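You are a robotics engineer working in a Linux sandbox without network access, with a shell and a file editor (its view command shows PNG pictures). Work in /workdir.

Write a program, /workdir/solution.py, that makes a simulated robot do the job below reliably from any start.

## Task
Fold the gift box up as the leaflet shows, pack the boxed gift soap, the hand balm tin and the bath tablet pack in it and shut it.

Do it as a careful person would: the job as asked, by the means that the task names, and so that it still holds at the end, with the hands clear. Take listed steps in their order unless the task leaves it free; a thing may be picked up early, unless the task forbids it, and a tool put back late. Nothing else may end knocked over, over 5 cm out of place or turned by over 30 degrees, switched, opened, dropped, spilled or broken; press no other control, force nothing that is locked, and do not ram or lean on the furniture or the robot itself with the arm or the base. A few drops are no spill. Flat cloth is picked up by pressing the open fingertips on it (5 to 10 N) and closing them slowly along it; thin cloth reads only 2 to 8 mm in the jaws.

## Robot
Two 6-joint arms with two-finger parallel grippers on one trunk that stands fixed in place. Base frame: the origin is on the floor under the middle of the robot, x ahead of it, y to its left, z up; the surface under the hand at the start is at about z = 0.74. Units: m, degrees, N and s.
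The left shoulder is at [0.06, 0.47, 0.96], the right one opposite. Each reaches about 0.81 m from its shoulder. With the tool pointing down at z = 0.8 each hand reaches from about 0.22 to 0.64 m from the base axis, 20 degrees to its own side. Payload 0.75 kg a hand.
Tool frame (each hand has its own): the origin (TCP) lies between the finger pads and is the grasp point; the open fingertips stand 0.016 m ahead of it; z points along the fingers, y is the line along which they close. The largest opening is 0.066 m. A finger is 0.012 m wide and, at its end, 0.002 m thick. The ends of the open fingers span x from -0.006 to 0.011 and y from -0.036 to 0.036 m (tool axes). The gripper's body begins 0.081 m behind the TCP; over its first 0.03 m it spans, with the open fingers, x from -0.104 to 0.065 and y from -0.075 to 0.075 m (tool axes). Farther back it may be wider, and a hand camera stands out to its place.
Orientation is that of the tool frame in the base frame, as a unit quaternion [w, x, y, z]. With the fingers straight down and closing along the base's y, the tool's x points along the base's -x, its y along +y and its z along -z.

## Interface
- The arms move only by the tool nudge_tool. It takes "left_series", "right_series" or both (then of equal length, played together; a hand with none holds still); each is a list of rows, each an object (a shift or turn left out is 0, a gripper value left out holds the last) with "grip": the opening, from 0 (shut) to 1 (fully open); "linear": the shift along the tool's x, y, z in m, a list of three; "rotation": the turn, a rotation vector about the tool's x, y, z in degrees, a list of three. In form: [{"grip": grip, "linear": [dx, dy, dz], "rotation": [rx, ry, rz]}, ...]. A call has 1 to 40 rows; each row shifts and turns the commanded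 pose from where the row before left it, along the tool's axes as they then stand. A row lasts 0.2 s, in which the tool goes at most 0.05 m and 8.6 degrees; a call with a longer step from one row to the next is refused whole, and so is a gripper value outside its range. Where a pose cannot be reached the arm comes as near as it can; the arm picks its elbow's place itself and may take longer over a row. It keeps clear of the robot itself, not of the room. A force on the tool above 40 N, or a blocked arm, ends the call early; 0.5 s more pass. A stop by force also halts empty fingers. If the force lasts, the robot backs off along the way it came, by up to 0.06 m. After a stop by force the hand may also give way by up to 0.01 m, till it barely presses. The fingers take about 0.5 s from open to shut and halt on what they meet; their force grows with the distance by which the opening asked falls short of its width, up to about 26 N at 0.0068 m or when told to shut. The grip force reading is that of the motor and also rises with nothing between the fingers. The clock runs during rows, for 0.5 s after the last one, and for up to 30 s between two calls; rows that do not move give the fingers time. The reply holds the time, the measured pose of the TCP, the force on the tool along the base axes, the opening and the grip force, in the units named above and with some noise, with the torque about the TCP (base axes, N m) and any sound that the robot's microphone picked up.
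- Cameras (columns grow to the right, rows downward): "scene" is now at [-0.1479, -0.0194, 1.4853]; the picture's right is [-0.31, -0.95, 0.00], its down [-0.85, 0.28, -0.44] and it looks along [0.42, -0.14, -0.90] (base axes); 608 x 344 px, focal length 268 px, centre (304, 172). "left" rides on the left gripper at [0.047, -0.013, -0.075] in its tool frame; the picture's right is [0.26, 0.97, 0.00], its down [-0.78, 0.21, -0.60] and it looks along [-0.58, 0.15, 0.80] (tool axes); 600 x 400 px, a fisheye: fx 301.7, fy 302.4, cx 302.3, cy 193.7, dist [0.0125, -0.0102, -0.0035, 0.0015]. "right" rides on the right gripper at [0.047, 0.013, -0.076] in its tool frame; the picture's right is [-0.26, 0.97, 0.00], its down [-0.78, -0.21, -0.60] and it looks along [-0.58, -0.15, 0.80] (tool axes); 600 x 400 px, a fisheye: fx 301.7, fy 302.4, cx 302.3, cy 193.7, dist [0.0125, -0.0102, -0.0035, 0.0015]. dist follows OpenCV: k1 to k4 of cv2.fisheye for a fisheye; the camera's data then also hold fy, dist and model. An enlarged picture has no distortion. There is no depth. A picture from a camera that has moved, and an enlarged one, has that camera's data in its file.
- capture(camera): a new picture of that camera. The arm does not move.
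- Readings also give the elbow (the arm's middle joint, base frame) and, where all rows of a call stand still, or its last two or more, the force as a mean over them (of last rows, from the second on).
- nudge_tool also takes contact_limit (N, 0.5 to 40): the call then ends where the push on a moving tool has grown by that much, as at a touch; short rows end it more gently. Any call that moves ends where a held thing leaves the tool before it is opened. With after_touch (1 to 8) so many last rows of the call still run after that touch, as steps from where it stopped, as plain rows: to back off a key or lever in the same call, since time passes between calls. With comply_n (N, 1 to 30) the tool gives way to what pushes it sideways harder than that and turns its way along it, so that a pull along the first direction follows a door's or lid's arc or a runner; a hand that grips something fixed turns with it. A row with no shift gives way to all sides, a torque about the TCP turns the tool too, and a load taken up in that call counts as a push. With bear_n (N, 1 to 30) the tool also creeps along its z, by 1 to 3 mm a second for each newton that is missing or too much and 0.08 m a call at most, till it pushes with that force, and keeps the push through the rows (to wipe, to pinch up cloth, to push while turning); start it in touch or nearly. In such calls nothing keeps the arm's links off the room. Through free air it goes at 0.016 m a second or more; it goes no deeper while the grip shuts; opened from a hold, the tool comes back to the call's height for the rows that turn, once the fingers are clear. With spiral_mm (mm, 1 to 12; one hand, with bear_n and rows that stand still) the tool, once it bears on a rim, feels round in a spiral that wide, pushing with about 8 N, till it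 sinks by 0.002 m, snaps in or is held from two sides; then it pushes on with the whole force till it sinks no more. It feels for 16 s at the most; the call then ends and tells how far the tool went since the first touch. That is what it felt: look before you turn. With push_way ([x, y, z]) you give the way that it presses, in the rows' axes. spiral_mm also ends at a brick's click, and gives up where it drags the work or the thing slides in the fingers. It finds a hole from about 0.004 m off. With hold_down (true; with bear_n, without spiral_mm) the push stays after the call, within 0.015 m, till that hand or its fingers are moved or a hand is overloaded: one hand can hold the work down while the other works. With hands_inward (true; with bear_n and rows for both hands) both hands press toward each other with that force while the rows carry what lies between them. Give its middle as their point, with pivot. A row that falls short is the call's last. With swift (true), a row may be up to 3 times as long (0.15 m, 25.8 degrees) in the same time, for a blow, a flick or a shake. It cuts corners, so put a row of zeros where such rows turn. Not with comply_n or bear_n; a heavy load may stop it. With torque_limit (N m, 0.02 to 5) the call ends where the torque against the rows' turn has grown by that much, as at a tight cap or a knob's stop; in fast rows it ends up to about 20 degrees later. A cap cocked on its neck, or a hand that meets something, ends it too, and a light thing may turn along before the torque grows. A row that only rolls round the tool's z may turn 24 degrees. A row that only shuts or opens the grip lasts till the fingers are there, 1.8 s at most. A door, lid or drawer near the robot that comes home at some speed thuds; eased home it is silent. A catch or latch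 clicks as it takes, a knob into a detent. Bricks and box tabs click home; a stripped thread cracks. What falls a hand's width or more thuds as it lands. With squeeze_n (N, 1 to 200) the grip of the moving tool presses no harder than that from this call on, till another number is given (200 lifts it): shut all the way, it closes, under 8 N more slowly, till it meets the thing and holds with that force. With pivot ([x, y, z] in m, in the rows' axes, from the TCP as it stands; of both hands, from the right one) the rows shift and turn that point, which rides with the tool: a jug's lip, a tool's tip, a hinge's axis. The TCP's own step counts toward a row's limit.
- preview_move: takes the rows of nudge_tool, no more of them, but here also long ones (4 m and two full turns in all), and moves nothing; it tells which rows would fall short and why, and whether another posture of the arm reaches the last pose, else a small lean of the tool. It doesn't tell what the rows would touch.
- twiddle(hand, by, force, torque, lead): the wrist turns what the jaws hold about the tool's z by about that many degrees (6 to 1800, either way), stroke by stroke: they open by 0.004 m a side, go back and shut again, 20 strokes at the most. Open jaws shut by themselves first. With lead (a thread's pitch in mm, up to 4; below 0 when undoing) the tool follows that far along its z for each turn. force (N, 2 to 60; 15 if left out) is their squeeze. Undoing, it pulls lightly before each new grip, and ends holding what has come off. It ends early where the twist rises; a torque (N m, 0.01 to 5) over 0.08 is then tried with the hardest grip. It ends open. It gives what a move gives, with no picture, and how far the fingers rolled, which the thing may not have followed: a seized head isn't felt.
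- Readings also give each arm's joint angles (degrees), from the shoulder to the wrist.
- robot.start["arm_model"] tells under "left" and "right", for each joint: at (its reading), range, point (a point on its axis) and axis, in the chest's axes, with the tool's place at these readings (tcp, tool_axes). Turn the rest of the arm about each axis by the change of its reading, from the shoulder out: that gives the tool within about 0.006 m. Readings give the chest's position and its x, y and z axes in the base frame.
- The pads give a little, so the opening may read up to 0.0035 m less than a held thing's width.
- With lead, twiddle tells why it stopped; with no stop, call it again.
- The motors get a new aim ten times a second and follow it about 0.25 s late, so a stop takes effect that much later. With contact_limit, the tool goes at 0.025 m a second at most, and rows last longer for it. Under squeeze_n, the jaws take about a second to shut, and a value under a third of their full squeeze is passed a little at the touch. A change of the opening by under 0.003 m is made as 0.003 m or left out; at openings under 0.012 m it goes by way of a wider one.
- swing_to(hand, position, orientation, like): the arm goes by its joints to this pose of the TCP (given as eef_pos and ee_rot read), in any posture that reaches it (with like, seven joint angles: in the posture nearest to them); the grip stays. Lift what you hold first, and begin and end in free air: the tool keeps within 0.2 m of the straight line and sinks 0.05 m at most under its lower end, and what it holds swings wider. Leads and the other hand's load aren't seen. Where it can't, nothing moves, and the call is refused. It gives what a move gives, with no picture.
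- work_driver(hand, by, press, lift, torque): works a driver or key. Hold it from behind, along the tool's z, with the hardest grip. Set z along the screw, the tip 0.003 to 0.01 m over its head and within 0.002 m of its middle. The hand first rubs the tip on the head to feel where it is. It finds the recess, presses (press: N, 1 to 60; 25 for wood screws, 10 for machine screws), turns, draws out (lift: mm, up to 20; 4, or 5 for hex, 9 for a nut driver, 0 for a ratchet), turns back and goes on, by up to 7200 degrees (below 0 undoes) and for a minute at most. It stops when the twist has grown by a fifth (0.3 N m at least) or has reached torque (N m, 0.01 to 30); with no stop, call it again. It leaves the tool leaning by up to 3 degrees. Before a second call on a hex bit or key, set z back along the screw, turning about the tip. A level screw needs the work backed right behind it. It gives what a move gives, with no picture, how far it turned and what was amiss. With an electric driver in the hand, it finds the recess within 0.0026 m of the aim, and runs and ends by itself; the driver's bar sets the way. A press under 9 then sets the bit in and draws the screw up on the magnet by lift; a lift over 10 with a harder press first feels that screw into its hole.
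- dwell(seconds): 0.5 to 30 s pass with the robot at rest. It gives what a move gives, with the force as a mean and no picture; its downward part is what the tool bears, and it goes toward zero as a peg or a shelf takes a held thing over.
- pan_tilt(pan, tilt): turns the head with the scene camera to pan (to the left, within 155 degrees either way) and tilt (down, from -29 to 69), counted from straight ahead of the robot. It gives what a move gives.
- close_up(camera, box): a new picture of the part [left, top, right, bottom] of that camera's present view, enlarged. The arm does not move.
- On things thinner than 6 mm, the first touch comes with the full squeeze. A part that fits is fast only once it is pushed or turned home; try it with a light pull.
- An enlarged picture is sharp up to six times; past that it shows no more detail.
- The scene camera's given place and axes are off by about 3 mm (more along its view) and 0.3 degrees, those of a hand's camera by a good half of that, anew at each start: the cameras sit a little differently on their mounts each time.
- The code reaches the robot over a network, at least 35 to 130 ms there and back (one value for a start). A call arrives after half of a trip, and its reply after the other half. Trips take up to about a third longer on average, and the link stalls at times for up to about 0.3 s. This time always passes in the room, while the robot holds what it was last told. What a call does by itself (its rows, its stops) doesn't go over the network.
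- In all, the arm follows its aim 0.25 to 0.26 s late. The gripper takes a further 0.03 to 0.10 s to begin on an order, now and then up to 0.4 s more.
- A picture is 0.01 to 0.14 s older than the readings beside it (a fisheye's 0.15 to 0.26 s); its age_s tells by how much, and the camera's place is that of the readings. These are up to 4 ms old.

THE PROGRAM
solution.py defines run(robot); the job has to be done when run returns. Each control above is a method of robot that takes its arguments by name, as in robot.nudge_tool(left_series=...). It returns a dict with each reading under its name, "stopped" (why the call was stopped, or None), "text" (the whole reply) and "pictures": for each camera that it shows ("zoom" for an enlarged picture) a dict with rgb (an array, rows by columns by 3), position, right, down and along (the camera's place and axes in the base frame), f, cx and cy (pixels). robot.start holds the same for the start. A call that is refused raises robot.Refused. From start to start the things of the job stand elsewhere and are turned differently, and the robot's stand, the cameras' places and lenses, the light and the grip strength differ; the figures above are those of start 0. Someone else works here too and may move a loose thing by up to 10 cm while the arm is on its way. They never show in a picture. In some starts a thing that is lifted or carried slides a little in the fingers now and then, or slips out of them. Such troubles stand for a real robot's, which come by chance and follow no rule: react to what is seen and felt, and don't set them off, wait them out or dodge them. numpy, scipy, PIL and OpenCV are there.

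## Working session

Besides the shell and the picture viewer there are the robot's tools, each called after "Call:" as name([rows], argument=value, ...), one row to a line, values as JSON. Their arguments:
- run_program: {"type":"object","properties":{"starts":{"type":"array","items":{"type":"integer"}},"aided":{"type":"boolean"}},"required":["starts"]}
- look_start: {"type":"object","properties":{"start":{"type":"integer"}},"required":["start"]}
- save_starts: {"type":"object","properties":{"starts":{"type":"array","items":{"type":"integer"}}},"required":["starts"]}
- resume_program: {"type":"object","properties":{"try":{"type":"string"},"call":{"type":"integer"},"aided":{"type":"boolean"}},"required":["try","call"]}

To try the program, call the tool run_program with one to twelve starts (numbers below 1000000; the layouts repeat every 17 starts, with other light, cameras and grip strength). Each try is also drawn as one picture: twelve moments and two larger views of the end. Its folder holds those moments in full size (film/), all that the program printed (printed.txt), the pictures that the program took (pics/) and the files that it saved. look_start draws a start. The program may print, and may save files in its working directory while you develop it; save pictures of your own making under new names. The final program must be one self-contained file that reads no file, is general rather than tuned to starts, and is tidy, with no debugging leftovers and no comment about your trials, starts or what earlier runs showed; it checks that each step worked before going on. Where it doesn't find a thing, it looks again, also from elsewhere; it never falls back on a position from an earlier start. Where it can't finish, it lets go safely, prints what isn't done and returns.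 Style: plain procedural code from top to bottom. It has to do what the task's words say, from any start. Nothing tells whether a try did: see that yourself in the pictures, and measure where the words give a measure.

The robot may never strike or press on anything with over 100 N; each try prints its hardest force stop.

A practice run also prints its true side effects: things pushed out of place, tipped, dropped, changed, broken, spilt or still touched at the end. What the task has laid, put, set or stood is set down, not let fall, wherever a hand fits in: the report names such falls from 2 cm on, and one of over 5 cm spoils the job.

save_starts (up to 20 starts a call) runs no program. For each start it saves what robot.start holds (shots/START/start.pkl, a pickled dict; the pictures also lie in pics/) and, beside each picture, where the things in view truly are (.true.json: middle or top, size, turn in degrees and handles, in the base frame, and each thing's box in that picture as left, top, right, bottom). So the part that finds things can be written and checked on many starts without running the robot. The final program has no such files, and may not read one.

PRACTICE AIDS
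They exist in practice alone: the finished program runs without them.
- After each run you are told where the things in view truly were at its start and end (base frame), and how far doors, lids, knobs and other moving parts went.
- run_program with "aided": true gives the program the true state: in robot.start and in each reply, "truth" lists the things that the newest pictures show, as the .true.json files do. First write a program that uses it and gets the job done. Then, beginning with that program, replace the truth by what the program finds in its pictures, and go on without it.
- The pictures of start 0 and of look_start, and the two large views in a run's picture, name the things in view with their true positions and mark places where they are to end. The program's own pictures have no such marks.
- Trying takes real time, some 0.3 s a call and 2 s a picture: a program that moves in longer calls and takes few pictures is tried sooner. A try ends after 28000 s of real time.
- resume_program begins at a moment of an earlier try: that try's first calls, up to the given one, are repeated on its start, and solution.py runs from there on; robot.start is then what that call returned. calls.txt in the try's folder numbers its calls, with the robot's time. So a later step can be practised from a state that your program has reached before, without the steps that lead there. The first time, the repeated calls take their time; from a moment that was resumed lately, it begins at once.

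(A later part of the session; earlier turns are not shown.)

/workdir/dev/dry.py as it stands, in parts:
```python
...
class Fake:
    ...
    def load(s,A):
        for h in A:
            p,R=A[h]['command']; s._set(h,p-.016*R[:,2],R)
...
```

```bash
cd /workdir && dev/lg 063 19 "==== folding the front" | head -100
```

```text
==== folding the front wall 493.0
plan 12 -> 22 at [380.  50.   0.] 495 
OBS 506 @(402,74,-1) 329 1.00  moved(0,-1,0) | err(0,0,-1) 
OBS 512 @(402,74,-1) 288 1.00  moved(0,0,0) | err(0,0,-1) 
slid 514 l(-12,73,3) e(1,0,0) f(-2,8,13) o66 r(-9,-147,3) e(0,-2,0) f(3,9,10) o66 box=392,41,1 y-1
OBS 524 @(394,41,0) 372 1.00  moved(4,1,0) | err(0,0,0) 
OBS 530 @(395,40,0) 319 1.00  moved(1,-1,0) | err(1,0,0) 
nipped -0.1 537 r(-44,-164,4) e(2,-1,1) f(-4,-12,5) o66 box=393,40,1 y-1
rolled 540 r(-52,-162,10) e(2,-1,0) f(-8,-12,4) o66 T=1 F=2
wall up 544 r(-53,-39,103) e(2,1,2) f(-5,-10,3) o66 R=89 I=7 T=8 lf=90 L=89 rf=90 F=90
OBS 549 @(395,41,-1) 301 1.00 F:43 R:90 L:89 moved(0,0,0) | err(1,0,0) T=1 I=1
pushed 557 r(-41,-106,77) e(0,2,0) f(-5,-6,0) o50 I=3 T=4 lf=90 F=88 rf=90
rolled 563 r(-38,-74,27) e(2,2,6) f(4,10,2) o19 T=97 I=63
squeezed 568 r(-36,-78,16) e(4,5,7) f(4,8,1) o9 I=110 F=90 T=70
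drawn 571 r(-36,-78,15) e(5,5,6) f(4,6,17) o9 I=106 T=74
opened 574 r(-41,-77,6) e(0,-2,-3) f(-4,-9,2) o34 I=103 T=76
OBS 577 @(396,41,-1) 231 0.97  moved(1,0,0) | err(1,0,0) 
pushed 583 r(-41,-56,56) e(0,0,1) f(-5,-6,3) o66 T=77 I=102
rolled 586 r(-37,-81,20) e(4,-5,-1) f(6,10,-1) o18 box=394,41,1 y-2 I=101 T=79
  !! heard: click, click
squeezed 590 r(-42,-79,6) e(-2,4,-3) f(9,15,-2) o9 box=393,40,1 y-2
drawn 594 r(-42,-79,6) e(-2,4,-3) f(1,5,7) o9 box=393,39,1 y-2
opened 596 r(-40,-76,6) e(0,-2,-3) f(-4,-9,3) o35 box=393,39,1 y-1 I=99
OBS 600 @(395,40,-1) 231 0.98  moved(0,-1,0) | err(1,0,-1) 
pushed 606 r(-40,-56,57) e(1,1,1) f(-5,-7,3) o66 
rolled 609 r(-36,-81,20) e(5,-5,-1) f(3,8,-2) o18 box=393,40,1 y-2
squeezed 613 r(-42,-78,5) e(-1,5,-4) f(9,17,-1) o8 box=393,39,1 y-2 T=80
drawn 617 r(-42,-78,5) e(-1,5,-4) f(2,7,6) o9 box=392,39,1 y-2
opened 619 r(-42,-76,6) e(-1,-2,-3) f(-5,-7,3) o35 
OBS 623 @(395,40,-1) 231 0.98  moved(0,0,0) | err(2,0,0) 
pushed 628 r(-40,-56,56) e(0,0,1) f(-5,-9,3) o66 
rolled 631 r(-37,-81,21) e(4,-4,0) f(3,8,-3) o18 box=393,40,1 y-2
squeezed 636 r(-42,-78,6) e(-2,5,-3) f(8,16,-1) o8 box=392,39,1 y-2
drawn 639 r(-42,-78,6) e(-2,5,-3) f(3,7,7) o9 
opened 642 r(-41,-75,6) e(0,-1,-3) f(-4,-8,1) o34 box=392,38,1 y-2 I=98
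OBS 646 @(394,39,-2) 234 0.97  moved(0,0,0) | err(1,1,0) 
pushed 651 r(-41,-56,57) e(0,0,2) f(-6,-8,4) o66 
rolled 654 r(-36,-80,21) e(4,-4,0) f(5,9,-2) o18 box=392,40,1 y-3
squeezed 659 r(-41,-78,6) e(-1,5,-3) f(8,16,-3) o9 box=392,39,1 y-3 T=81
drawn 662 r(-41,-78,6) e(-1,5,-3) f(7,15,8) o9 
opened 665 r(-41,-76,7) e(0,-2,-2) f(-4,-8,2) o35 box=391,37,1 y-2
OBS 669 @(393,38,-2) 230 0.98  moved(-1,-1,0) | err(1,0,-1) 
pushed 674 r(-40,-56,56) e(0,0,1) f(-4,-6,1) o66 
rolled 677 r(-37,-81,21) e(4,-4,0) f(3,6,-4) o18 box=391,39,1 y-3
squeezed 682 r(-42,-77,6) e(-1,6,-3) f(8,16,-3) o9 box=390,38,1 y-3
drawn 685 r(-42,-78,6) e(-1,5,-3) f(5,10,7) o9 box=390,37,1 y-3
opened 688 r(-41,-76,6) e(-1,-1,-3) f(-5,-8,1) o34 
OBS 691 @(392,38,-2) 239 0.96  moved(-1,0,0) | err(1,0,0) 
PRINT Trouble with folding the front wall: the tabs have not clicked home
OBS 699 @(391,38,-2) 286 0.98  moved(-1,0,0) | err(2,0,0) 
==== folding the front wall 699.5
OBS 707 @(391,38,-2) 231 0.98  moved(0,0,0) | err(1,0,0) 
pushed 712 r(-40,-56,56) e(0,0,1) f(-5,-8,4) o66 
rolled 715 r(-37,-80,21) e(4,-4,0) f(7,9,-2) o18 box=389,38,1 y-3
squeezed 720 r(-42,-78,5) e(-1,5,-4) f(7,16,-1) o8 box=389,37,1 y-3
drawn 723 r(-42,-78,5) e(-1,5,-4) f(2,9,6) o9 box=388,37,1 y-3
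opened 726 r(-40,-76,6) e(0,-1,-3) f(-5,-9,2) o34 box=388,35,1 y-3
OBS 730 @(390,36,-3) 236 0.97  moved(-1,-1,0) | err(1,1,0) 
pushed 736 r(-40,-56,56) e(0,0,1) f(-4,-6,2) o66 
rolled 739 r(-37,-80,21) e(4,-3,0) f(3,10,0) o18 box=388,38,1 y-4
squeezed 743 r(-42,-78,6) e(-1,5,-3) f(8,15,-1) o9 box=387,36,1 y-4
drawn 746 r(-41,-78,6) e(-1,5,-3) f(1,6,6) o9 box=387,35,1 y-4
opened 749 r(-39,-76,7) e(1,-2,-2) f(-5,-8,2) o35 box=386,34,1 y-3
OBS 753 @(388,35,-3) 237 0.96  moved(-2,-2,0) | err(1,0,0) 
pushed 758 r(-40,-57,55) e(1,0,0) f(-4,-6,1) o66 
rolled 761 r(-36,-82,20) e(5,-5,-1) f(5,9,-2) o17 
squeezed 766 r(-41,-78,5) e(0,5,-4) f(7,15,-2) o8 
drawn 770 r(-41,-79,4) e(-1,4,-5) f(2,8,3) o9 box=385,34,1 y-3
opened 772 r(-40,-76,6) e(1,-2,-3) f(-4,-8,3) o34 box=385,33,1 y-3
OBS 776 @(388,34,-3) 236 0.96  moved(-1,-1,0) | err(1,0,0) 
pushed 781 r(-40,-56,57) e(0,0,1) f(-3,-5,2) o66 
rolled 784 r(-36,-81,21) e(5,-4,0) f(6,11,-2) o18 box=385,35,1 y-4
squeezed 789 r(-41,-78,6) e(-1,5,-3) f(8,16,-3) o8 box=384,33,1 y-4 T=83
drawn 792 r(-41,-78,6) e(-1,5,-3) f(6,13,8) o9 
opened 795 r(-40,-76,5) e(0,-2,-4) f(-4,-7,3) o34 box=384,32,1 y-3 I=97
OBS 798 @(386,33,-3) 235 0.98  moved(-1,-1,0) | err(1,1,-1) 
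pushed 804 r(-41,-56,56) e(0,0,1) f(-3,-7,2) o66 
rolled 807 r(-37,-80,20) e(4,-4,-1) f(0,2,-4) o18 box=385,35,1 y-4 I=98
squeezed 812 r(-42,-78,5) e(-1,5,-4) f(7,17,-4) o9 box=384,33,1 y-4
drawn 815 r(-42,-78,5) e(-1,5,-4) f(7,15,6) o9 
opened 818 r(-40,-76,6) e(0,-1,-3) f(-3,-8,3) o35 box=383,32,1 y-3
OBS 821 @(386,33,-3) 232 0.97  moved(-1,0,0) | err(1,0,-1) 
pushed 827 r(-41,-56,56) e(0,1,0) f(-4,-8,4) o66 
rolled 830 r(-37,-80,20) e(4,-4,-1) f(4,7,-2) o18 box=384,34,1 y-4
squeezed 834 r(-42,-77,6) e(-2,6,-3) f(8,17,-2) o9 box=383,33,1 y-4
drawn 838 r(-42,-78,6) e(-2,5,-3) f(3,9,4) o9 box=383,32,1 y-4
opened 840 r(-40,-76,6) e(1,-1,-3) f(-5,-8,1) o35 box=382,31,1 y-4
OBS 844 @(385,32,-3) 235 0.97  moved(-1,-1,0) | err(1,0,0) 
PRINT Trouble with folding the front wall: the tabs have not clicked home
OBS 851 @(382,33,-3) 285 0.98  moved(-3,1,0) | err(1,1,0) 
==== folding the front wall 851.5
OBS 859 @(382,33,-3) 231 0.98  moved(0,0,0) | err(1,0,0) 
pushed 864 r(-41,-56,56) e(0,0,1) f(-4,-8,2) o66 
rolled 867 r(-36,-81,21) e(4,-5,0) f(1,2,-3) o18 box=380,33,1 y-4
squeezed 872 r(-42,-78,6) e(-1,5,-3) f(7,15,-1) o8 box=380,32,1 y-4
drawn 876 r(-42,-79,6) e(-1,4,-3) f(6,14,6) o9 
opened 878 r(-41,-76,5) e(0,-2,-4) f(-4,-8,2) o34 box=380,31,1 y-4
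OBS 882 @(382,32,-4) 233 0.97  moved(0,-1,0) | err(1,0,0) 
pushed 888 r(-41,-56,56) e(0,1,1) f(-4,-7,3) o66 
rolled 891 r(-37,-80,20) e(4,-4,0) f(4,10,-1) o18 box=380,33,1 y-5
```

```bash
cd /workdir && cat dev/track.py dev/aided.py dev/dbg.py dev/x_full.py
```

```text
# ---------------------------------------------------------------- following the box
def edge_samples():
    """Points along the panels' edges: the panel's number, the point, the way out and whether the card is cut there."""
    def on_hinge(name, point):
        _, through, axis, _ = PANELS[name]
        return abs((point - through) @ np.array(axis)[::-1]) < 0.6

    rows = []
    for number, (name, (parent, _, _, outline)) in enumerate(PANELS.items()):
        children = [child for child in PANELS if PANELS[child][0] == name]
        for a, b in zip(np.array(outline, float), np.roll(np.array(outline, float), -1, 0)):
            count = round(np.linalg.norm(b - a) / 5)
            for point in (a + (b - a) * (k + 0.5) / count for k in range(count)):
                if not any(on_hinge(child, point) for child in children):
                    rows.append((number, [*point, 0], unit([(b - a)[1], -(b - a)[0], 0]), not on_hinge(name, point)))
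    return [np.array(column) for column in zip(*rows)]


def panel_stencils():
    stencils = np.zeros((len(PANELS), 700, 700), np.uint8)
    for stencil, (_, _, _, outline) in zip(stencils, PANELS.values()):
        cv2.fillPoly(stencil, [np.round(np.array(outline) + 350).astype(np.int32)], 1)
    return stencils.astype(bool)


EDGE_PANEL, EDGE_POINT, EDGE_OUT, EDGE_CUT = edge_samples()
STENCILS = panel_stencils()
PLACE = ('x', 'y', 'yaw')
FOLDS = {name: (-70, 135, 2) if 'ear' in name else (0, 95, 1) if name in ('front', 'back', 'lid') else (0, 135, 2)
         for name in PANELS if name not in ('floor', 'top', 'inner')}    # the angles at which each is sought


def box_view(view):
    """Add where nothing dark hides the box, and where card (1) or table (-1) shows in front of the table."""
    table_light, table_green, _ = view_table(view)
    lit = cv2.morphologyEx(np.uint8(view['light'] > table_light - 0.85), cv2.MORPH_CLOSE, np.ones((5, 5), np.uint8))
    place, axes = pose = camera_pose(view)
    rows, columns = np.indices(lit.shape)
    rays = np.dstack([columns - view['cx'], rows - view['cy'], np.full(lit.shape, view['f'])]) @ axes.T
    ground = place + rays * (TABLE - place[2]) / np.minimum(rays[..., 2:], -1)
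    on_table = room_at('table', ground.reshape(-1, 3)).reshape(lit.shape) > 2
    return dict(view, pose=pose, card=np.clip((table_green - 0.08 - view['green']) / 0.05, -1, 1) * lit * on_table,
                lit=cv2.erode(lit, np.ones((5, 5), np.uint8)).astype(np.float32))


def silhouette(view, box):
    mask = np.zeros(view['card'].shape, np.uint8)
    for corners in panel_corners(box).values():
        cv2.fillPoly(mask, [np.round(project(view, corners, view['pose']) * 16).astype(np.int32)], 1, shift=4)
    return mask


def covered_card(view, box):
    """By how much the box's silhouette covers more card than table."""
    return view['card'][silhouette(view, box) > 0].sum() * (900 / view['f']) ** 2 / 50


def edges_in_space(box):
    spins, shifts = (np.array(part) for part in zip(*panel_frames(box).values()))
    return spins, shifts, np.einsum('nij,nj->ni', spins[EDGE_PANEL], EDGE_POINT) + shifts[EDGE_PANEL]


def edge_profiles(view, box, offsets):
    """The edges in sight, as indices, pixels and ways out, and how much speaks for each at these offsets: a step from
    card to table at the silhouette, and a brown line where a cut faces the camera."""
    spins, shifts, points = edges_in_space(box)
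    out, face, eye = np.einsum('nij,nj->ni', spins[EDGE_PANEL], EDGE_OUT), spins[EDGE_PANEL, :, 2], view['pose'][0]
    near, far = (points + 0.5 * out - shifts[:, None]) @ spins * 1e6, (eye - shifts[:, None]) @ spins * 1e6
    share = near[..., 2:] / (near[..., 2:] - far[..., 2:] + 1e-9)
    i, j = np.clip(near + share * (far - near) + 350.5, 0, 699).astype(int).transpose(2, 0, 1)[:2]
    hidden = np.any(STENCILS[np.arange(len(PANELS))[:, None], j, i] & (share[..., 0] > 0.004), axis=0)
    pixels, ahead, beside, above = project(view, points + np.array([0 * out, out, 1000 * np.cross(out, face), face]),
                                           view['pose'])
    across = (beside - pixels)[:, ::-1] * [1, -1]
    across *= np.sign(np.sum(across * (ahead - pixels), 1, keepdims=True)) / (np.hypot(*across.T)[:, None] + 1e-9)
    half = CARD / 2 * (np.abs(np.sum(across * (above - pixels), 1)) + ~EDGE_CUT * np.sum(across * (ahead - pixels), 1))
    outside = (pixels + across * (half[:, None] + 3))[None]
    outer = (sample(silhouette(view, box), outside)[0] == 0) & (np.abs(sample(view['card'], outside)[0]) > 0)
    cut = EDGE_CUT & (half > 0.6) & (np.sum(out * (eye - points), 1) > 0)
    seen = np.flatnonzero((outer | cut) & ~hidden & (sample(view['lit'], pixels[None])[0] > 0.5))
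    if not len(seen):
        return seen, pixels[seen], across[seen], np.zeros((0, len(offsets)))
    pixels, across, half, outer, cut = (part[seen, None] for part in (pixels, across, half, outer, cut))

    def read(name, beyond):
        return np.nan_to_num(sample(view[name], pixels + across * (offsets + beyond)[..., None]))

    step = np.tanh(sum(read('red', half - d) - read('red', half + d) for d in (0.7, 2.5)) / 0.25)
    brown = read('red', 0) - np.maximum(read('red', -half - 2), read('red', half + 2))
    dark = np.minimum(read('light', -half - 2), read('light', half + 2)) - read('light', 0)
    ridge = np.tanh(20 * np.maximum(brown, 0) + 2 * np.maximum(dark, 0))
    return seen, pixels[:, 0], across[:, 0], outer * (np.maximum(step, 0) - 0.35) + cut * (ridge - 0.2 * half)


def edge_support(view, box):
    """The panel's number and the support for each edge point in sight."""
    seen, _, _, shown = edge_profiles(view, box, np.array([-1.5, 0, 1.5]))
    return EDGE_PANEL[seen], shown.max(1, initial=-1)


def agreement(view, box):
    return covered_card(view, box) + 1.5 * edge_support(view, box)[1].sum()


def shift_onto_card(view, box):
    """Move and turn the box, in ever smaller steps, as long as it covers the card better."""
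    best = covered_card(view, box)
    for step in (0.016, 0.008, 0.004):
        for _ in range(20):
            tried = [dict(box, x=box['x'] + step * i, y=box['y'] + step * j, yaw=box['yaw'] + 300 * step * k)
                     for i, j, k in np.vstack([np.eye(3), -np.eye(3), (0.5, 0, 1), (-0.5, 0, -1)])]
            scores = [covered_card(view, other) for other in tried]
            if max(scores) <= best + 1:
                break
            best, box = max(scores), tried[int(np.argmax(scores))]
    return box


def free_folds(box):
    """The folds that the rolled front wall or the lid, pushed over, does not hold."""
    held = ('left', 'right', 'front', 'left front ear', 'right front ear') * int(box['inner'] > 80)
    held += ('back', 'left back ear', 'right back ear') * int(box['back'] > 85)
    return [name for name in FOLDS if name not in held]


def fit_edges(view, box, moved, reaches):
    """Lay the box's edges on those in the picture; of its folds, those that were moved may change the most."""
    def misfit(values):
        points = edges_in_space(dict(box, **dict(zip(spreads, values))))[2][seen[found]]
        return np.sum((project(view, points, view['pose']) - pixels[found]) * across[found], 1) - offset[found]

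    spreads = {'x': 0.02, 'y': 0.02, 'yaw': 8.0}
    spreads.update({name: 4.0 if name in moved else 1.5 if abs(box[name]) > 10 else 0.3 for name in free_folds(box)
                    if name in moved or abs(box[name]) > 1})
    centre = np.array([box[name] for name in spreads])
    for reach in reaches:
        offsets = np.arange(-reach, reach + 0.1, 0.25)
        seen, pixels, across, shown = edge_profiles(view, box, offsets)
        found, offset = shown.max(1, initial=0) > 0.1, offsets[np.argmax(shown - 0.01 * np.abs(offsets), axis=1)]
        values = least_misfit(misfit, [box[name] for name in spreads], np.array(list(spreads.values())), centre,
                              max(1.5, reach / 2.5))[0]
        box = dict(box, **dict(zip(spreads, values)))
    return box


def merit(view, box, guess):
    """The picture's agreement, less a little for each fold that is far from the guess."""
    return agreement(view, box) - sum(min(abs(box[name] - guess[name]) / 3, 6) for name in FOLDS)


def seek_folds(view, box, names):
    """Try these folds at all angles."""
    for name in names:
        tried = [box] + [dict(box, **{name: angle}) for angle in np.arange(*FOLDS[name])]
        box = max(tried, key=lambda other: merit(view, other, box))
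    return fit_edges(view, box, names, (5, 3, 3))


def fit_box(view, guess, moved):
    """(merit, box): the box's place and folds as the picture shows them, beginning with this guess."""
    moved = [name for name in free_folds(guess) if name in moved]
    box = seek_folds(view, fit_edges(view, shift_onto_card(view, guess), moved, (10, 5)), moved)
    panels, support = edge_support(view, box)
    amiss = [name for k, name in enumerate(PANELS)
             if name in free_folds(box) and np.sum(support[panels == k] < 0) > max(7, 0.55 * np.sum(panels == k))]
    box = seek_folds(view, box, amiss) if amiss else box
    return merit(view, box, guess), box


def observe(robot, *outcomes):
    """Look where the box is and how it is folded; the outcomes are angles that the last move may have left."""
    moved = [name for outcome in outcomes for name in outcome]
    for margin in (8, 8, 45, 8, 90, 8):
        guesses = [dict(BOX, **outcome) for outcome in outcomes + ({},)]
        view = box_view(zoom(robot, np.vstack([box_outline(guess) for guess in guesses]), margin))
        box = max((fit_box(view, guess, moved) for guess in guesses), key=lambda fit: fit[0])[1]
        support = edge_support(view, box)[1]
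        clear = np.sum(support > 0) > max(70, 0.7 * len(support))
        seen_box(view, box, support, outcomes)  # DEBUG
        if clear and margin < 10 and np.hypot(box['x'] - BOX['x'], box['y'] - BOX['y']) < 0.025:
            return BOX.update(box)
        if np.sum(support > 0) > max(50, 0.4 * len(support)):
            BOX.update({name: box[name] for name in PLACE})
    raise Trouble('the gift box cannot be made out')


def slim(v): return {a:b for a,b in v.items() if a not in('light','green','warm','red','card','brown','lit','pose','evidence')}
TRUE={'soap':'boxed gift soap','tin':'hand balm tin','tablets':'bath tablet pack'}
LONG={'right':'right side','left':'left side','front':'front wall','top':'wall top','inner':'inner wall','back':'back wall','flap':'lid flap','right wing':'right lid wing','left wing':'left lid wing'}
def true_angles(): return {n:ANG.get(LONG.get(n,n),0.0) for n in PANELS if n!='floor'}
def record(kind,view,**more):
    pickle.dump(dict(kind=kind,t=LAST['time_s'],view=slim(view),MOUNT=MOUNT,offsets={h:ARM[h]['offset'] for h in HANDS},q={h:ARM[h]['q'] for h in HANDS},open={h:LAST[h+'_opening'] for h in HANDS},truth=LAST.get('truth'),**more),open('obs_%04d_%s.pkl'%(LAST['time_s'],kind),'wb'))
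def seen_box(view,box,support,outcomes):
    s=truth(); t=true_box(); seen=[k['name'][9:] for k in LAST.get('truth',[])]; e=''
    if t is not None:
        p=np.array([box[n] for n in PLACE]); GAUGE.setdefault('d',p-t); e='err'+iv((p-t-GAUGE['d'])*[1000,1000,1])
        e+=''.join(' %s?%.0f/%.0f'%(SHORT[LONG.get(n,n)],box[n],a) for n,a in true_angles().items() if n in FOLDS and LONG.get(n,n) in seen and abs(box[n]-a)>4)
    record('box',view,before=dict(BOX),outcomes=outcomes,fit=box,seen=seen,angles=true_angles())
    log('OBS t=%.1f @%s %d %.2f %s moved%s | %s %s'%(LAST['time_s'],iv([1000*box['x'],1000*box['y'],box['yaw']]),len(support),np.mean(support>0),' '.join('%s:%.0f'%(SHORT[LONG.get(n,n)],box[n]) for n in FOLDS if abs(box[n]-BOX[n])>2),
        iv([1000*(box['x']-BOX['x']),1000*(box['y']-BOX['y']),box['yaw']-BOX['yaw']]),e,' '.join(k for k in s.split() if k[:2] in('T=','I='))))
    save_state()
def gift_error(name,place):
    for t in LAST.get('truth',[]):
        if t['name']==TRUE[name] and 'd' in GAUGE: return 'e'+iv(1000*(place[:2]-t['centre'][:2]-GAUGE['d'][:2]))+(' TILT%d z%d'%(t['tilt'],1000*t['centre'][2]-740) if t['tilt']>5 or t['centre'][2]>.757 else '')
    return ''
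def seen_gifts(view,missing):
    now=str([np.round(g['place']/.01) for g in GIFTS.values()])
    if missing or now!=GAUGE.get('gifts'):
        record('gifts',view,d=GAUGE.get('d'),BOX=dict(BOX)); GAUGE['gifts']=now
        log('GIFTS',*['%s%s%.0f %s'%(n,'IN'+iv(in_box(g['place'])[:2])if g['packed'] else iv(g['place'][:2]*1000),g['yaw'],gift_error(n,g['place'])) for n,g in GIFTS.items()],*missing); save_state()
def seen_gift(gift,score,place,yaw):
    log('SIGHT %s %.2f %s dyaw %.0f'%(gift['name'],score,iv(1000*(place-gift['place'])[:2]),(yaw-gift['yaw']+90)%180-90))
if DRY:
    def observe(robot,*outcomes):
        if outcomes and outcomes[0] is not SPRUNG: BOX.update(outcomes[0])
    def find_gifts(robot): pass
    def sight_gift(robot,hand,gift): return True
    _carry=carry_gift
    def carry_gift(robot,hand,gift,grasp,height,target):
        _carry(robot,hand,gift,grasp,height,target); p,y=target(); gift.update(place=p+.02*EZ,yaw=y,packed=p[2]>TABLE)


import pickle, base64, os
np.set_printoptions(precision=1, suppress=True, linewidth=220)
DRY=bool(os.environ.get('DRY'))
ANG = {}; CAM={}; GAUGE={}; OUT=[]; DATA=[]
SHORT = {'left side':'L','right side':'R','left front ear':'lf','right front ear':'rf','left back ear':'lb','right back ear':'rb','front wall':'F','wall top':'T','inner wall':'I','back wall':'B','lid':'D','lid flap':'P','left lid wing':'lw','right lid wing':'rw'}
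def truth():
    out=[]
    for t in LAST.get('truth',[]):
        n=t['name'][9:]
        if n in SHORT and 'now' in t:
            if abs(t['now']-ANG.get(n,0))>=.9: out.append('%s=%.0f'%(SHORT[n],t['now'])); ANG[n]=t['now']
        if t['name']=='gift box':
            b=(t['centre'],t['yaw'],t['tilt'])
            if b!=ANG.get('box'): out.append('box=%.0f,%.0f,%.0f y%.0f t%.0f'%(*np.array(b[0])*1000-[0,0,740],b[1],b[2])); ANG['box']=b
    return ' '.join(out)
B=at; inB=in_box
def tool(a,b,c): return posture(a,b,c,BOX['yaw'])
def F(x,y,z): return rz(BOX['yaw'])@np.array([x,y,z],float)
def log(*a):
    OUT.append(' '.join(str(x) for x in a)); open('out.txt','w').write('\n'.join(OUT)+'\n')
def iv(v): return '(%s)'%','.join('%.0f'%(x+0) for x in np.round(v)+0)
def say(tag,*hands):
    s='%s t=%.1f '%(tag,LAST['time_s'])
    for h in hands:
        s+='%s%s e%s f%s o%.0f '%(h[0],iv(inB(where(h)[0])),iv(rz(-BOX['yaw'])@(where(h)[0]-goal(h)[0])*1000),iv(rz(-BOX['yaw'])@LAST[h+'_contact_force']),LAST[h+'_opening']*1000)
    log(s+truth())
def snap(robot,x=0,y=0,z=30,size=130):
    c=SCENE['view']; d=B(x,y,z)-c['position']; k=c['f']/(d@c['along'])
    u,v=c['cx']+k*d@c['right'],c['cy']+k*d@c['down']; w=size/1000*k
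    robot.close_up(camera='scene',box=[int(u-w*1.5),int(v-w*.85),int(u+w*1.5),int(v+w*.85)])
KEEP=['ARM','BOX','MOUNT','ANG','GAUGE','GIFTS','HELD']
def save_room():
    pickle.dump((ROOM,{a:b for a,b in SCENE['view'].items() if a not in('rgb','light','green','warm','red')}),open('room.pkl','wb'))
def save_state():
    pickle.dump((LAST['time_s'],{k:globals()[k] for k in KEEP if k in globals()}),open('states.pkl','ab'))
def load_state(robot):
    import zlib
    for k,v in pickle.loads(zlib.decompress(base64.b64decode(STATE))).items(): globals()[k].update(v)
    for k in ROOM: ROOM[k]=ROOM[k].astype('f4')
    save_room()
    for h in HANDS: ARM[h].setdefault('goal',pose(*forward(h,ARM[h]['aim']+ARM[h]['offset']),1.0))
    if 'left_eef_pos' in robot.start and not DRY: note(robot.start)
    elif not DRY: note(robot.dwell(seconds=.5))
    else: robot.load(ARM); note(robot.dwell(seconds=.5))
_note=note
STD=('time_s','left_','right_','chest','head pan','left joints allow','right joints allow','stops so far')
def note(reply):
    extra=[l for l in reply['text'].split('\n') if l and not l.startswith(STD)]
    if extra: log('  !! '+' | '.join(extra)[:400])
    _note(reply)
    if not DRY: save_state()
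    return reply
def ang(k):
    if DRY: return -35
    for t in LAST.get('truth',[]):
        if SHORT.get(t['name'][9:])==k: return t['now']
    return ANG.get({v:n for n,v in SHORT.items()}[k],0)
def true_box():
    for t in LAST.get('truth',[]):
        if t['name']=='gift box': return np.array([t['centre'][0],t['centre'][1],t['yaw']])
def follow_truth():
    t=true_box()
    if t is None: return
    if 'd' not in GAUGE: GAUGE['d']=np.array([BOX['x'],BOX['y'],BOX['yaw']])-t
    BOX['x'],BOX['y'],BOX['yaw']=t+GAUGE['d']
_run=run
def logged(what,step):
    def go(robot):
        log('==== '+what,LAST['time_s']); say(what); wait(robot,.5); step(robot)
        if step is survey:
            save_room(); pickle.dump(dict(scene=slim(SCENE['view']),GIFTS=GIFTS,ARM=ARM,BOX=BOX,MOUNT=MOUNT),open('survey.pkl','wb'))
    return what,go
def run(robot):
    global STEPS,print,take_stock
    STEPS=[logged(*s) for s in STEPS[FIRST:LAST_STEP]]
    if not DRY: print=lambda *a:log('PRINT',*a)
    if 'STATE' in globals():
        load_state(robot); _stock=take_stock; skip=[1,1]
        take_stock=lambda h:skip.pop() if skip else _stock(h)
        if 'left_eef_pos' not in robot.start or DRY: robot.start=dict(LAST)
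    _run(robot)
    log('==== end',LAST['time_s'])
```

```bash
cd /workdir && for s in 21 22 24 29 31; do echo "--- $s"; dev/lg 063 $s "==== folding the front" | grep -A14 -m1 "^wall up" | cut -c1-150; done; ls runs/063_start19 runs/063_start19/pics | head -30
```

```text
--- 21
wall up 620 r(-55,-41,103) e(0,-1,2) f(-7,-13,0) o66 R=89 I=7 T=8 lf=90 rf=90 F=89 L=90
OBS 626 @(397,72,-2) 294 0.99 F:42 R:91 moved(0,0,0) | err(1,1,0) T=1 I=1
pushed 633 r(-41,-108,77) e(-1,0,0) f(-5,-8,1) o49 I=3 T=4 lf=90 F=87 rf=89
rolled 638 r(-39,-75,25) e(2,2,4) f(6,16,0) o19 T=97 I=63 F=89 R=90
squeezed 643 r(-37,-78,14) e(4,5,5) f(4,10,-2) o8 I=110 F=90 T=70
drawn 647 r(-37,-78,14) e(3,5,5) f(6,11,12) o8 I=107 T=73
opened 650 r(-41,-77,5) e(-1,-3,-4) f(-6,-12,3) o33 I=104 T=75
OBS 653 @(398,72,-2) 219 0.98  moved(1,0,0) | err(1,1,0) T=76
pushed 659 r(-42,-57,55) e(-1,-1,0) f(-6,-8,2) o66 I=102
rolled 662 r(-37,-81,20) e(3,-5,-1) f(-1,2,-1) o18 box=398,71,1 y-3 T=78
squeezed 667 r(-41,-78,5) e(0,5,-4) f(9,20,-2) o8 box=398,70,1 y-3 I=101 T=79
  !! heard: click, click
drawn 670 r(-42,-78,4) e(-1,5,-5) f(9,19,6) o9 box=398,69,1 y-3
opened 673 r(-42,-77,5) e(-2,-2,-4) f(-3,-6,1) o34 box=397,68,1 y-2 I=99
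OBS 677 @(397,71,-2) 223 0.99  moved(-1,-1,0) | err(1,1,0) 
--- 22
wall up 565 r(-55,-40,103) e(1,0,2) f(-4,-10,2) o66 R=89 I=7 T=8 lf=90 L=90 rf=90 F=90
OBS 570 @(382,42,-1) 287 1.00 F:43 R:90 moved(0,1,0) | err(1,0,0) T=1 I=1
pushed 577 r(-41,-107,78) e(0,1,1) f(-4,-7,1) o50 I=3 T=4 lf=90 F=89 rf=90
rolled 583 r(-39,-74,26) e(2,2,5) f(4,10,3) o20 I=62 T=97 R=90
squeezed 587 r(-37,-79,14) e(4,4,5) f(6,10,0) o8 F=90 I=110 T=70
drawn 591 r(-37,-79,14) e(4,4,5) f(4,9,14) o8 I=105 T=75
opened 593 r(-41,-76,6) e(-1,-1,-3) f(-5,-9,3) o34 I=103 T=76
OBS 597 @(383,42,-1) 221 0.99  moved(1,0,0) | err(1,1,0) 
pushed 603 r(-40,-56,55) e(1,0,0) f(-7,-11,5) o66 T=78 I=102
rolled 606 r(-36,-80,21) e(4,-4,0) f(2,4,-2) o18 box=389,42,1 y-2 T=79
  !! heard: click, click
squeezed 610 r(-41,-78,7) e(-1,5,-2) f(9,15,-1) o8 box=388,40,1 y-2 I=100 T=80
drawn 614 r(-41,-79,7) e(-1,4,-2) f(6,13,8) o8 
opened 617 r(-42,-76,6) e(-1,-2,-3) f(-4,-8,2) o34 box=388,39,1 y-2 I=99
OBS 620 @(383,42,-1) 221 0.99  moved(0,0,0) | err(1,1,1) 
--- 24
wall up 625 r(-54,-40,104) e(1,0,3) f(-5,-10,1) o66 R=90 I=7 T=8 lf=90 rf=90 L=90 F=90
OBS 631 @(386,41,3) 286 1.00 F:43 L:90 moved(0,1,0) | err(0,0,0) T=1 I=1
pushed 638 r(-40,-108,77) e(0,0,0) f(-6,-7,0) o50 I=3 T=4 lf=90 F=89 rf=90
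rolled 644 r(-38,-76,26) e(2,1,5) f(-1,5,1) o19 T=97 I=63
squeezed 649 r(-36,-80,14) e(4,3,5) f(7,8,0) o8 box=384,41,1 y3 I=110 F=90 T=71
  !! heard: click, click
drawn 653 r(-39,-80,8) e(1,3,-1) f(5,9,8) o9 I=100 T=80
opened 655 r(-42,-76,5) e(-1,-2,-4) f(-5,-9,3) o34 box=384,40,1 y3 I=99
OBS 659 @(387,40,3) 214 0.97  moved(0,0,0) | err(1,0,0) 
pushed 666 r(-39,-59,55) e(1,-3,0) f(-6,-8,2) o66 
rolled 669 r(-36,-82,20) e(4,-6,-1) f(2,2,-1) o18 box=384,42,1 y2
squeezed 673 r(-42,-79,5) e(-1,4,-4) f(9,15,-2) o9 box=384,41,1 y2 T=81
drawn 677 r(-41,-79,5) e(-1,4,-4) f(3,6,8) o9 
opened 679 r(-41,-78,5) e(0,-3,-4) f(-6,-10,2) o34 box=383,39,1 y3 I=98
OBS 683 @(386,40,3) 215 0.97  moved(-1,-1,0) | err(1,1,0) 
--- 29
wall up 589 r(-54,-39,104) e(1,1,3) f(-4,-10,1) o66 box=393,41,1 y-1 R=90 I=7 T=8 lf=90 rf=90 F=90 L=90
OBS 595 @(390,42,-1) 303 0.99 F:43 L:90 moved(0,1,0) | err(0,0,0) T=1 I=1
pushed 602 r(-40,-105,78) e(0,3,1) f(-5,-8,0) o50 box=394,41,1 y-1 I=3 T=4 lf=90 F=90 rf=90
rolled 608 r(-39,-75,26) e(1,2,5) f(1,6,4) o19 T=97 I=61
squeezed 613 r(-37,-78,15) e(4,5,6) f(5,9,-1) o8 box=394,43,1 y-1 I=110 T=70
drawn 616 r(-37,-78,14) e(4,5,5) f(0,1,16) o8 I=104 T=77
opened 619 r(-42,-75,5) e(-2,0,-4) f(-6,-8,2) o34 I=101 F=90 T=78
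OBS 623 @(391,44,-1) 231 0.99  moved(1,2,0) | err(0,0,0) 
pushed 628 r(-39,-59,55) e(2,-2,0) f(-7,-12,6) o66 F=90
rolled 631 r(-37,-82,21) e(4,-6,0) f(0,4,-2) o18 box=395,45,1 y-2 T=79
  !! heard: click, click
squeezed 635 r(-41,-80,6) e(-1,3,-3) f(8,16,-2) o8 box=394,43,1 y-2 I=100 T=80
drawn 639 r(-42,-80,6) e(-1,3,-3) f(4,10,5) o9 box=393,43,1 y-2
opened 641 r(-42,-76,5) e(-1,-2,-4) f(-4,-9,2) o34 box=393,42,1 y-2 I=99 F=90
OBS 645 @(390,43,-2) 228 0.98  moved(-1,-1,-1) | err(0,0,1) 
--- 31
wall up 596 r(-54,-42,102) e(2,-2,1) f(-6,-13,1) o66 box=398,72,1 y-1 R=88 I=7 T=8 lf=90 rf=90 L=90 F=89
OBS 601 @(398,74,-1) 297 1.00 F:42 R:90 moved(1,0,0) | err(0,0,0) T=1 I=1
pushed 609 r(-41,-108,78) e(-1,0,0) f(-5,-9,2) o49 I=3 T=4 lf=90 F=88 rf=89
rolled 614 r(-39,-74,25) e(2,3,4) f(7,17,0) o20 T=96 I=63 F=89 R=90
squeezed 618 r(-37,-74,16) e(4,9,7) f(9,17,-1) o17 box=398,73,1 y-1 I=87 T=81
squeezed 621 r(-39,-78,13) e(1,5,4) f(4,9,0) o8 box=398,72,1 y-1 I=109 F=90 T=71
  !! heard: click, click
drawn 624 r(-39,-78,12) e(1,5,3) f(4,10,13) o9 I=100 T=80
opened 627 r(-40,-77,6) e(0,-3,-3) f(-6,-11,2) o34 I=99
OBS 630 @(399,75,-1) 230 0.97  moved(1,0,0) | err(1,0,0) 
pushed 636 r(-41,-58,55) e(0,-1,0) f(-7,-10,3) o66 
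rolled 639 r(-37,-81,21) e(3,-5,0) f(-2,-1,-2) o18 box=399,74,1 y-2 I=100
squeezed 643 r(-41,-78,5) e(-1,5,-4) f(10,19,-2) o9 box=398,72,1 y-2
drawn 647 r(-41,-79,5) e(-1,4,-4) f(5,11,5) o9 
opened 649 r(-41,-78,5) e(0,-3,-4) f(-6,-13,2) o34 box=396,70,1 y-1 I=98
runs/063_start19:
calls.txt
film
film.png
obs_0038_gifts.pkl
obs_0062_box.pkl
obs_0062_gifts.pkl
obs_0069_box.pkl
obs_0110_box.pkl
obs_0127_box.pkl
obs_0133_box.pkl
obs_0151_box.pkl
obs_0157_box.pkl
obs_0187_box.pkl
obs_0202_box.pkl
obs_0208_box.pkl
obs_0224_box.pkl
obs_0229_box.pkl
obs_0253_box.pkl
obs_0268_box.pkl
obs_0274_box.pkl
obs_0287_box.pkl
obs_0295_box.pkl
obs_0301_box.pkl
obs_0316_box.pkl
obs_0322_box.pkl
obs_0345_box.pkl
obs_0358_box.pkl
obs_0364_box.pkl
obs_0381_box.pkl
```

```bash
cd /workdir && cat > dev/leaf.py <<'E'
import sys,glob,pickle
for d in sys.argv[1:]:
    last=None
    for f in sorted(glob.glob('runs/%s/obs_*.pkl'%d)):
        r=pickle.load(open(f,'rb'))
        for t in r['truth'] or []:
            if 'leaflet' in t['name']:
                v=(tuple(t.get('centre',t.get('top'))),t.get('yaw'))
                if v!=last: print(d,r['t'],t['name'],v)
                last=v
E
python3 dev/leaf.py 063_start22 063_start24; cat dev/room.py dev/motion.py
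```

```text
063_start22 38.2 leaflet ((0.634, 0.259, 0.873), -73.0)
063_start22 331.0 leaflet ((0.641, 0.258, 0.873), -74.0)
063_start24 39.2 leaflet ((0.601, 0.233, 0.873), -89.0)
063_start24 784.4 leaflet ((0.602, 0.233, 0.873), -89.0)
063_start24 940.9 leaflet ((0.608, 0.233, 0.873), -90.0)


# ---------------------------------------------------------------- room to work in
PLATFORM_X, PLATFORM_Z = 0.165, 0.833
HAND_BODY = np.array([(x, y * side, z) for side in (1, -1) for x, y, z in (
    (4, 38, 0), (4, 60, -70), (-30, 75, -90), (32, 75, -90), (-30, 75, -127), (32, 75, -127), (65, 28, -85),
    (65, 28, -108), (-115, 23, -105), (-115, 23, -155), (32, 32, -235), (-32, 32, -235))]) / 1000
ROOM = {}
STRETCHED = 38.0    # degrees: the elbow's angle at the end of the useful reach
ROOMY = 22.0    # mm or degrees: more leeway than this is no better


def to_grid(points):
    return (np.asarray(points)[..., :2] - [GRID_X[0, 0], GRID_Y[0, 0]]) / GRID


def map_room(view):
    """How far each place is from the end of the bare table, and from things that stand on it."""
    light, green, _ = from_above(view, TABLE)
    with np.errstate(invalid='ignore'):
        bare = (green > table_colour(light, green)[1] - 0.1).astype(np.uint8)
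    ours = np.zeros_like(bare)
    for corners in panel_corners(BOX).values():
        cv2.fillPoly(ours, [np.round(to_grid(corners)).astype(np.int32)], 1)
    for gift in GIFTS.values():
        cv2.circle(ours, np.round(to_grid(gift['place'] + [0.008, 0, 0])).astype(int).tolist(), 26, 1, -1)
    ours = cv2.dilate(ours, np.ones((5, 5), np.uint8)) * (np.nan_to_num(light) > table_colour(light, green)[0] - 1)
    bare = cv2.morphologyEx(bare | ours, cv2.MORPH_CLOSE, np.ones((5, 5), np.uint8))
    for name, free in (('table', bare), ('things', bare | (GRID_X < 0.35))):
        ROOM[name] = 1000 * GRID * (cv2.distanceTransform(free, cv2.DIST_L2, 5)
                                    - cv2.distanceTransform(1 - free, cv2.DIST_L2, 5))


def room_at(name, points):
    i, j = np.clip(np.round(to_grid(points)).astype(int), 0, np.array(GRID_X.shape[::-1]) - 1).T
    return ROOM[name][j, i]


def clearance(points):
    """mm between these points and the platform or what stands on the table; the leaflet leans back."""
    platform = np.hypot(np.maximum(points[:, 0] - PLATFORM_X, 0), np.maximum(points[:, 2] - PLATFORM_Z, 0))
    return min(1000 * platform.min(), (room_at('things', points) + 400 * (points[:, 2] - TABLE)).min())


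def leeway(hand, tip, axes, *_):
    """How far a pose is from the arm's limits (degrees) and from what is around (mm)."""
    q = inverse(hand, tip, axes)
    if q is None:
        return -100.0
    return min((q - LOW).min(), (HIGH - q).min(), q[2] - STRETCHED, clearance(tip + HAND_BODY @ axes.T) - 8)


def riding(hand, *poses):
    """Poses of a hand as they stand to the box."""
    return [(hand, in_box(tip), rz(-BOX['yaw']) @ axes) for tip, axes, *_ in poses]


def box_place():
    return np.array([BOX['x'], BOX['y'], BOX['yaw']])


def box_leeway(place, poses, enough=-np.inf):
    """The least leeway of poses that ride with the box, were it at this place."""
    spin, middle, least = rz(place[2]), np.array([place[0], place[1], TABLE]), ROOMY
    for hand, tip, axes in poses:
        if least <= enough:
            break
        tip, axes = middle + spin @ tip / 1000, spin @ axes
        least = min(least, leeway(hand, tip, axes))
        fingers = tip + HAND_BODY[[0, 12]] @ axes.T
        if tip[2] < TABLE + 0.012:
            least = min([least, room_at('table', fingers).min() + 8]
                        + [gift_distance(gift, fingers).min() - 6 for gift in loose_gifts()])
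    return least


def best_place(poses, yaws=range(-20, 21, 4)):
    """(leeway, place) of the place where the box should lie for these poses."""
    def free_around(x, y, yaw):
        points = [x, y, TABLE] + outline @ rz(yaw).T
        return min([clearance(points) + 8] + [gift_distance(gift, points).min() - 10 for gift in loose_gifts()])

    here, outline = box_place(), (box_outline(BOX) - at(0, 0, 0)) @ rz(BOX['yaw'])
    places = np.stack(np.meshgrid(np.arange(0.29, 0.46, 0.01), np.arange(-0.07, 0.17, 0.01), yaws), -1).reshape(-1, 3)
    costs = np.linalg.norm((places - here) * [40, 40, 0.08], axis=1) + 0.2 * np.abs(places[:, 2])
    best_score, best, tight = -np.inf, (-100.0, here), min(free_around(*here) - 3, 12)
    for k in np.argsort(costs):
        enough = best_score + costs[k]
        if ROOMY <= enough:
            break
        least = free_around(*places[k])
        if least > enough:
            least = min(least, box_leeway(places[k], poses, enough))
        if least > enough and all(free_around(*on_the_way) > tight for on_the_way in np.linspace(here, places[k], 8)):
            best_score, best = least - costs[k], (least, places[k])
    return best


# ---------------------------------------------------------------- moving the arms
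FRICTION = np.array([0.29, 0.62, 0.50, 0.15, 0.15, 0.33])    # degrees by which a moving joint trails
STIFFNESS = np.radians([84., 265., 227., 40., 70., 10.4])    # N m for each degree of a joint's give
ROW_SHIFT, ROW_TURN = 0.048, 8.3
TABLE = 0.74
ARM = {hand: {'offset': np.zeros(6), 'drag': np.zeros(6), 'trim': np.zeros(6)} for hand in HANDS}
LAST = {}
CLICKS = []


class Trouble(Exception):
    pass


def sag(hand, q):
    """Degrees by which gravity pulls each joint past its command."""
    elbow, wrist, _, axes = links(hand, q)
    m = MIRROR[hand]
    out = rz(m * q[0])[:, 0]
    fore = rz(m * q[0]) @ ry(q[1] + q[2] - 90)
    a, b, c = (elbow - shoulder(hand)) @ out, (wrist - elbow) @ out, 0.1 * axes[:, 2] @ out
    g = np.cross(0.1 * axes[:, 2], -EZ)
    return np.array([0, 2.2 * a + 1.3 * b + 1.35 * c + 0.24, 1.03 * b + 0.57 * c + 0.33,
                     8.3 * m * g @ fore[:, 0], 3.7 * g @ (fore @ rx(m * q[3]))[:, 1], 0])


def note(reply):
    LAST.clear()
    LAST.update(reply)
    for hand in HANDS:
        ARM[hand]['q'] = read_joints(hand, reply)
    for sounds in re.findall(r'heard: (.*)', reply['text']):
        CLICKS.extend([reply['time_s']] * sounds.count('click'))
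    return reply


def wait(robot, seconds):
    note(robot.dwell(seconds=seconds))


def where(hand):
    """True fingertip and tool axes."""
    return forward(hand, ARM[hand]['q'] + ARM[hand]['offset'])


def pose(tip, axes, grip=None, push=(0, 0, 0)):
    """Where the fingertips are to be, the opening (0 to 1, None keeps it) and the force that they are to exert."""
    return np.array(tip, float), axes, grip, np.array(push, float)


def goal(hand):
    """The pose that the hand was last sent to."""
    return ARM[hand]['goal']


def levers(hand, q):
    """How the fingertip moves with each joint, in m a radian."""
    tip = forward(hand, q)[0]
    return np.array([(forward(hand, q + 0.01 * e)[0] - tip) / np.radians(0.01) for e in np.eye(6)])


def joints_for(hand, tip, axes):
    q = inverse(hand, tip, axes)
    if q is None or np.any(q < LOW - 4) or np.any(q > HIGH + 2):
        raise Trouble('the %s hand cannot reach %s' % (hand, np.round(tip, 3).tolist()))
    return q - ARM[hand]['offset']


def take_stock(hand):
    """After a stop the hand's command is the pose that it reads."""
    arm = ARM[hand]
    arm.update(command=forward(hand, arm['q']), aim=arm['q'], drag=np.zeros(6), trim=np.zeros(6),
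               goal=pose(*where(hand), arm['goal'][2] if 'goal' in arm else 1.0))


def swing(robot, hand, tip, axes):
    arm, q = ARM[hand], joints_for(hand, tip, axes)
    drag = np.sign(q - arm['q'])
    led = q - sag(hand, q) + FRICTION * drag
    command = forward(hand, led)
    stopped = note(robot.swing_to(hand=hand, position=(command[0] - TCP_TO_TIP * command[1][:, 2]).tolist(),
                                  orientation=to_quat(command[1]), like=np.insert(led, 2, 0.0).tolist()))['stopped']
    if stopped:
        take_stock(hand)
        raise Trouble(stopped)
    arm.update(command=command, aim=q, drag=drag, trim=np.zeros(6), goal=pose(tip, axes, goal(hand)[2]))


def rows_to(hand, tip, axes, count):
    """Rows that take the hand's command to this pose."""
    tip0, axes0 = ARM[hand]['command']
    shift = (tip - TCP_TO_TIP * axes[:, 2]) - (tip0 - TCP_TO_TIP * axes0[:, 2])
    spin = rotvec(axes0.T @ axes)
    ARM[hand]['command'] = (tip, axes)
    return [{'linear': ((axes0 @ from_rotvec(spin * k / count)).T @ shift / count).tolist(),
             'rotation': (spin / count).tolist(), 'grip': float(goal(hand)[2])} for k in range(count)]


def play(robot, options=None, carrying=False, **paths):
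    """Follow poses, one a row, leading each joint by its friction, its sag and its give under the push."""
    joints = {hand: [joints_for(hand, *step[:2]) for step in path] for hand, path in paths.items()}
    series, reached = {hand: [] for hand in paths}, []
    for k in range(max(len(path) for path in paths.values())):
        commands, count = {}, 1
        for hand, path in paths.items():
            arm, q = ARM[hand], joints[hand][min(k, len(path) - 1)]
            tip, axes, grip, push = path[min(k, len(path) - 1)]
            aim = q + (levers(hand, q) @ push / STIFFNESS if push.any() else 0)
            arm['drag'] = np.clip(arm['drag'] + (q - arm['aim']) / 0.1, -1, 1)
            arm['aim'], arm['goal'] = q, (tip, axes, goal(hand)[2] if grip is None else grip, push)
            tip, axes = commands[hand] = forward(hand, aim - sag(hand, q) + FRICTION * arm['drag'] + arm['trim'])
            tip0, axes0 = arm['command']
            shift = np.linalg.norm(tip - tip0 - TCP_TO_TIP * (axes[:, 2] - axes0[:, 2]))
            count = max(count, int(np.ceil(max(shift / ROW_SHIFT, np.linalg.norm(rotvec(axes0.T @ axes)) / ROW_TURN))))
        for hand in paths:
            series[hand] += rows_to(hand, *commands[hand], count)
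        reached += [k] * count
    for first in range(0, len(reached), 40):
        rows = {hand + '_series': rows[first:first + 40] for hand, rows in series.items()}
        stopped = note(robot.nudge_tool(**rows, **(options or {})))['stopped']
        if stopped:
            for hand in paths:
                take_stock(hand)
            row = re.search(r'row (\d+)', stopped)
            if carrying or 'left the tool' not in stopped or not row:
                raise Trouble(stopped)
            # Card that gives way between the jaws reads as a lost load: go on from that row.
            k = reached[min(first + int(row[1]), len(reached)) - 1]
            return play(robot, options, **{hand: path[min(k, len(path) - 1):] for hand, path in paths.items()})


def line(start, end, step=0.03, spin=7.0):
    """Poses along the straight way between two poses."""
    way = rotvec(start[1].T @ end[1])
    count = max(1, int(np.ceil(max(np.linalg.norm(end[0] - start[0]) / step, np.linalg.norm(way) / spin,
                                   np.linalg.norm((end[3] - start[3]) * [1, 1, 0.4]) / 2.0))))
    return [(start[0] + (end[0] - start[0]) * k / count, start[1] @ from_rotvec(way * k / count), end[2],
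             start[3] + (end[3] - start[3]) * k / count) for k in range(1, count + 1)]


def route(hand, poses, step=0.03, spin=7.0):
    path = [goal(hand)]
    for target in poses:
        path += line(path[-1], pose(*target), step, spin)
    return path[1:]


def move(robot, hand, *poses, step=0.03, carrying=False, **options):
    play(robot, options, carrying, **{hand: route(hand, poses, step)})


def settle(robot, hand, within=0.001, carrying=False):
    """In free air, take out what is left between the hand and its goal."""
    arm = ARM[hand]
    for _ in range(3):
        if np.linalg.norm(where(hand)[0] - goal(hand)[0]) < within:
            break
        miss = arm['aim'] - arm['q']
        arm['trim'] = np.clip(arm['trim'] + np.where(miss * arm['drag'] > 0, miss, 0), -0.4, 0.4)
        arm['drag'] = np.where(np.abs(miss) > 0.08, np.sign(miss), arm['drag'])
        play(robot, None, carrying, **{hand: [goal(hand)]})


def insist(robot, hand, way, most, within=0.0015):
    """Push harder along this way, up to so many newtons, till the fingertips have got to their goal."""
    for _ in range(4):
        tip, axes, grip, push = goal(hand)
        short = (tip - where(hand)[0]) @ way
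        if abs(short) < within or (short > 0 and push @ way >= most - 0.1):
            break
        give = np.radians(1) * np.sum((levers(hand, ARM[hand]['q']) @ way) ** 2 / STIFFNESS)
        move(robot, hand, (tip, axes, grip, push + way * min(short / give, most - push @ way)))
```

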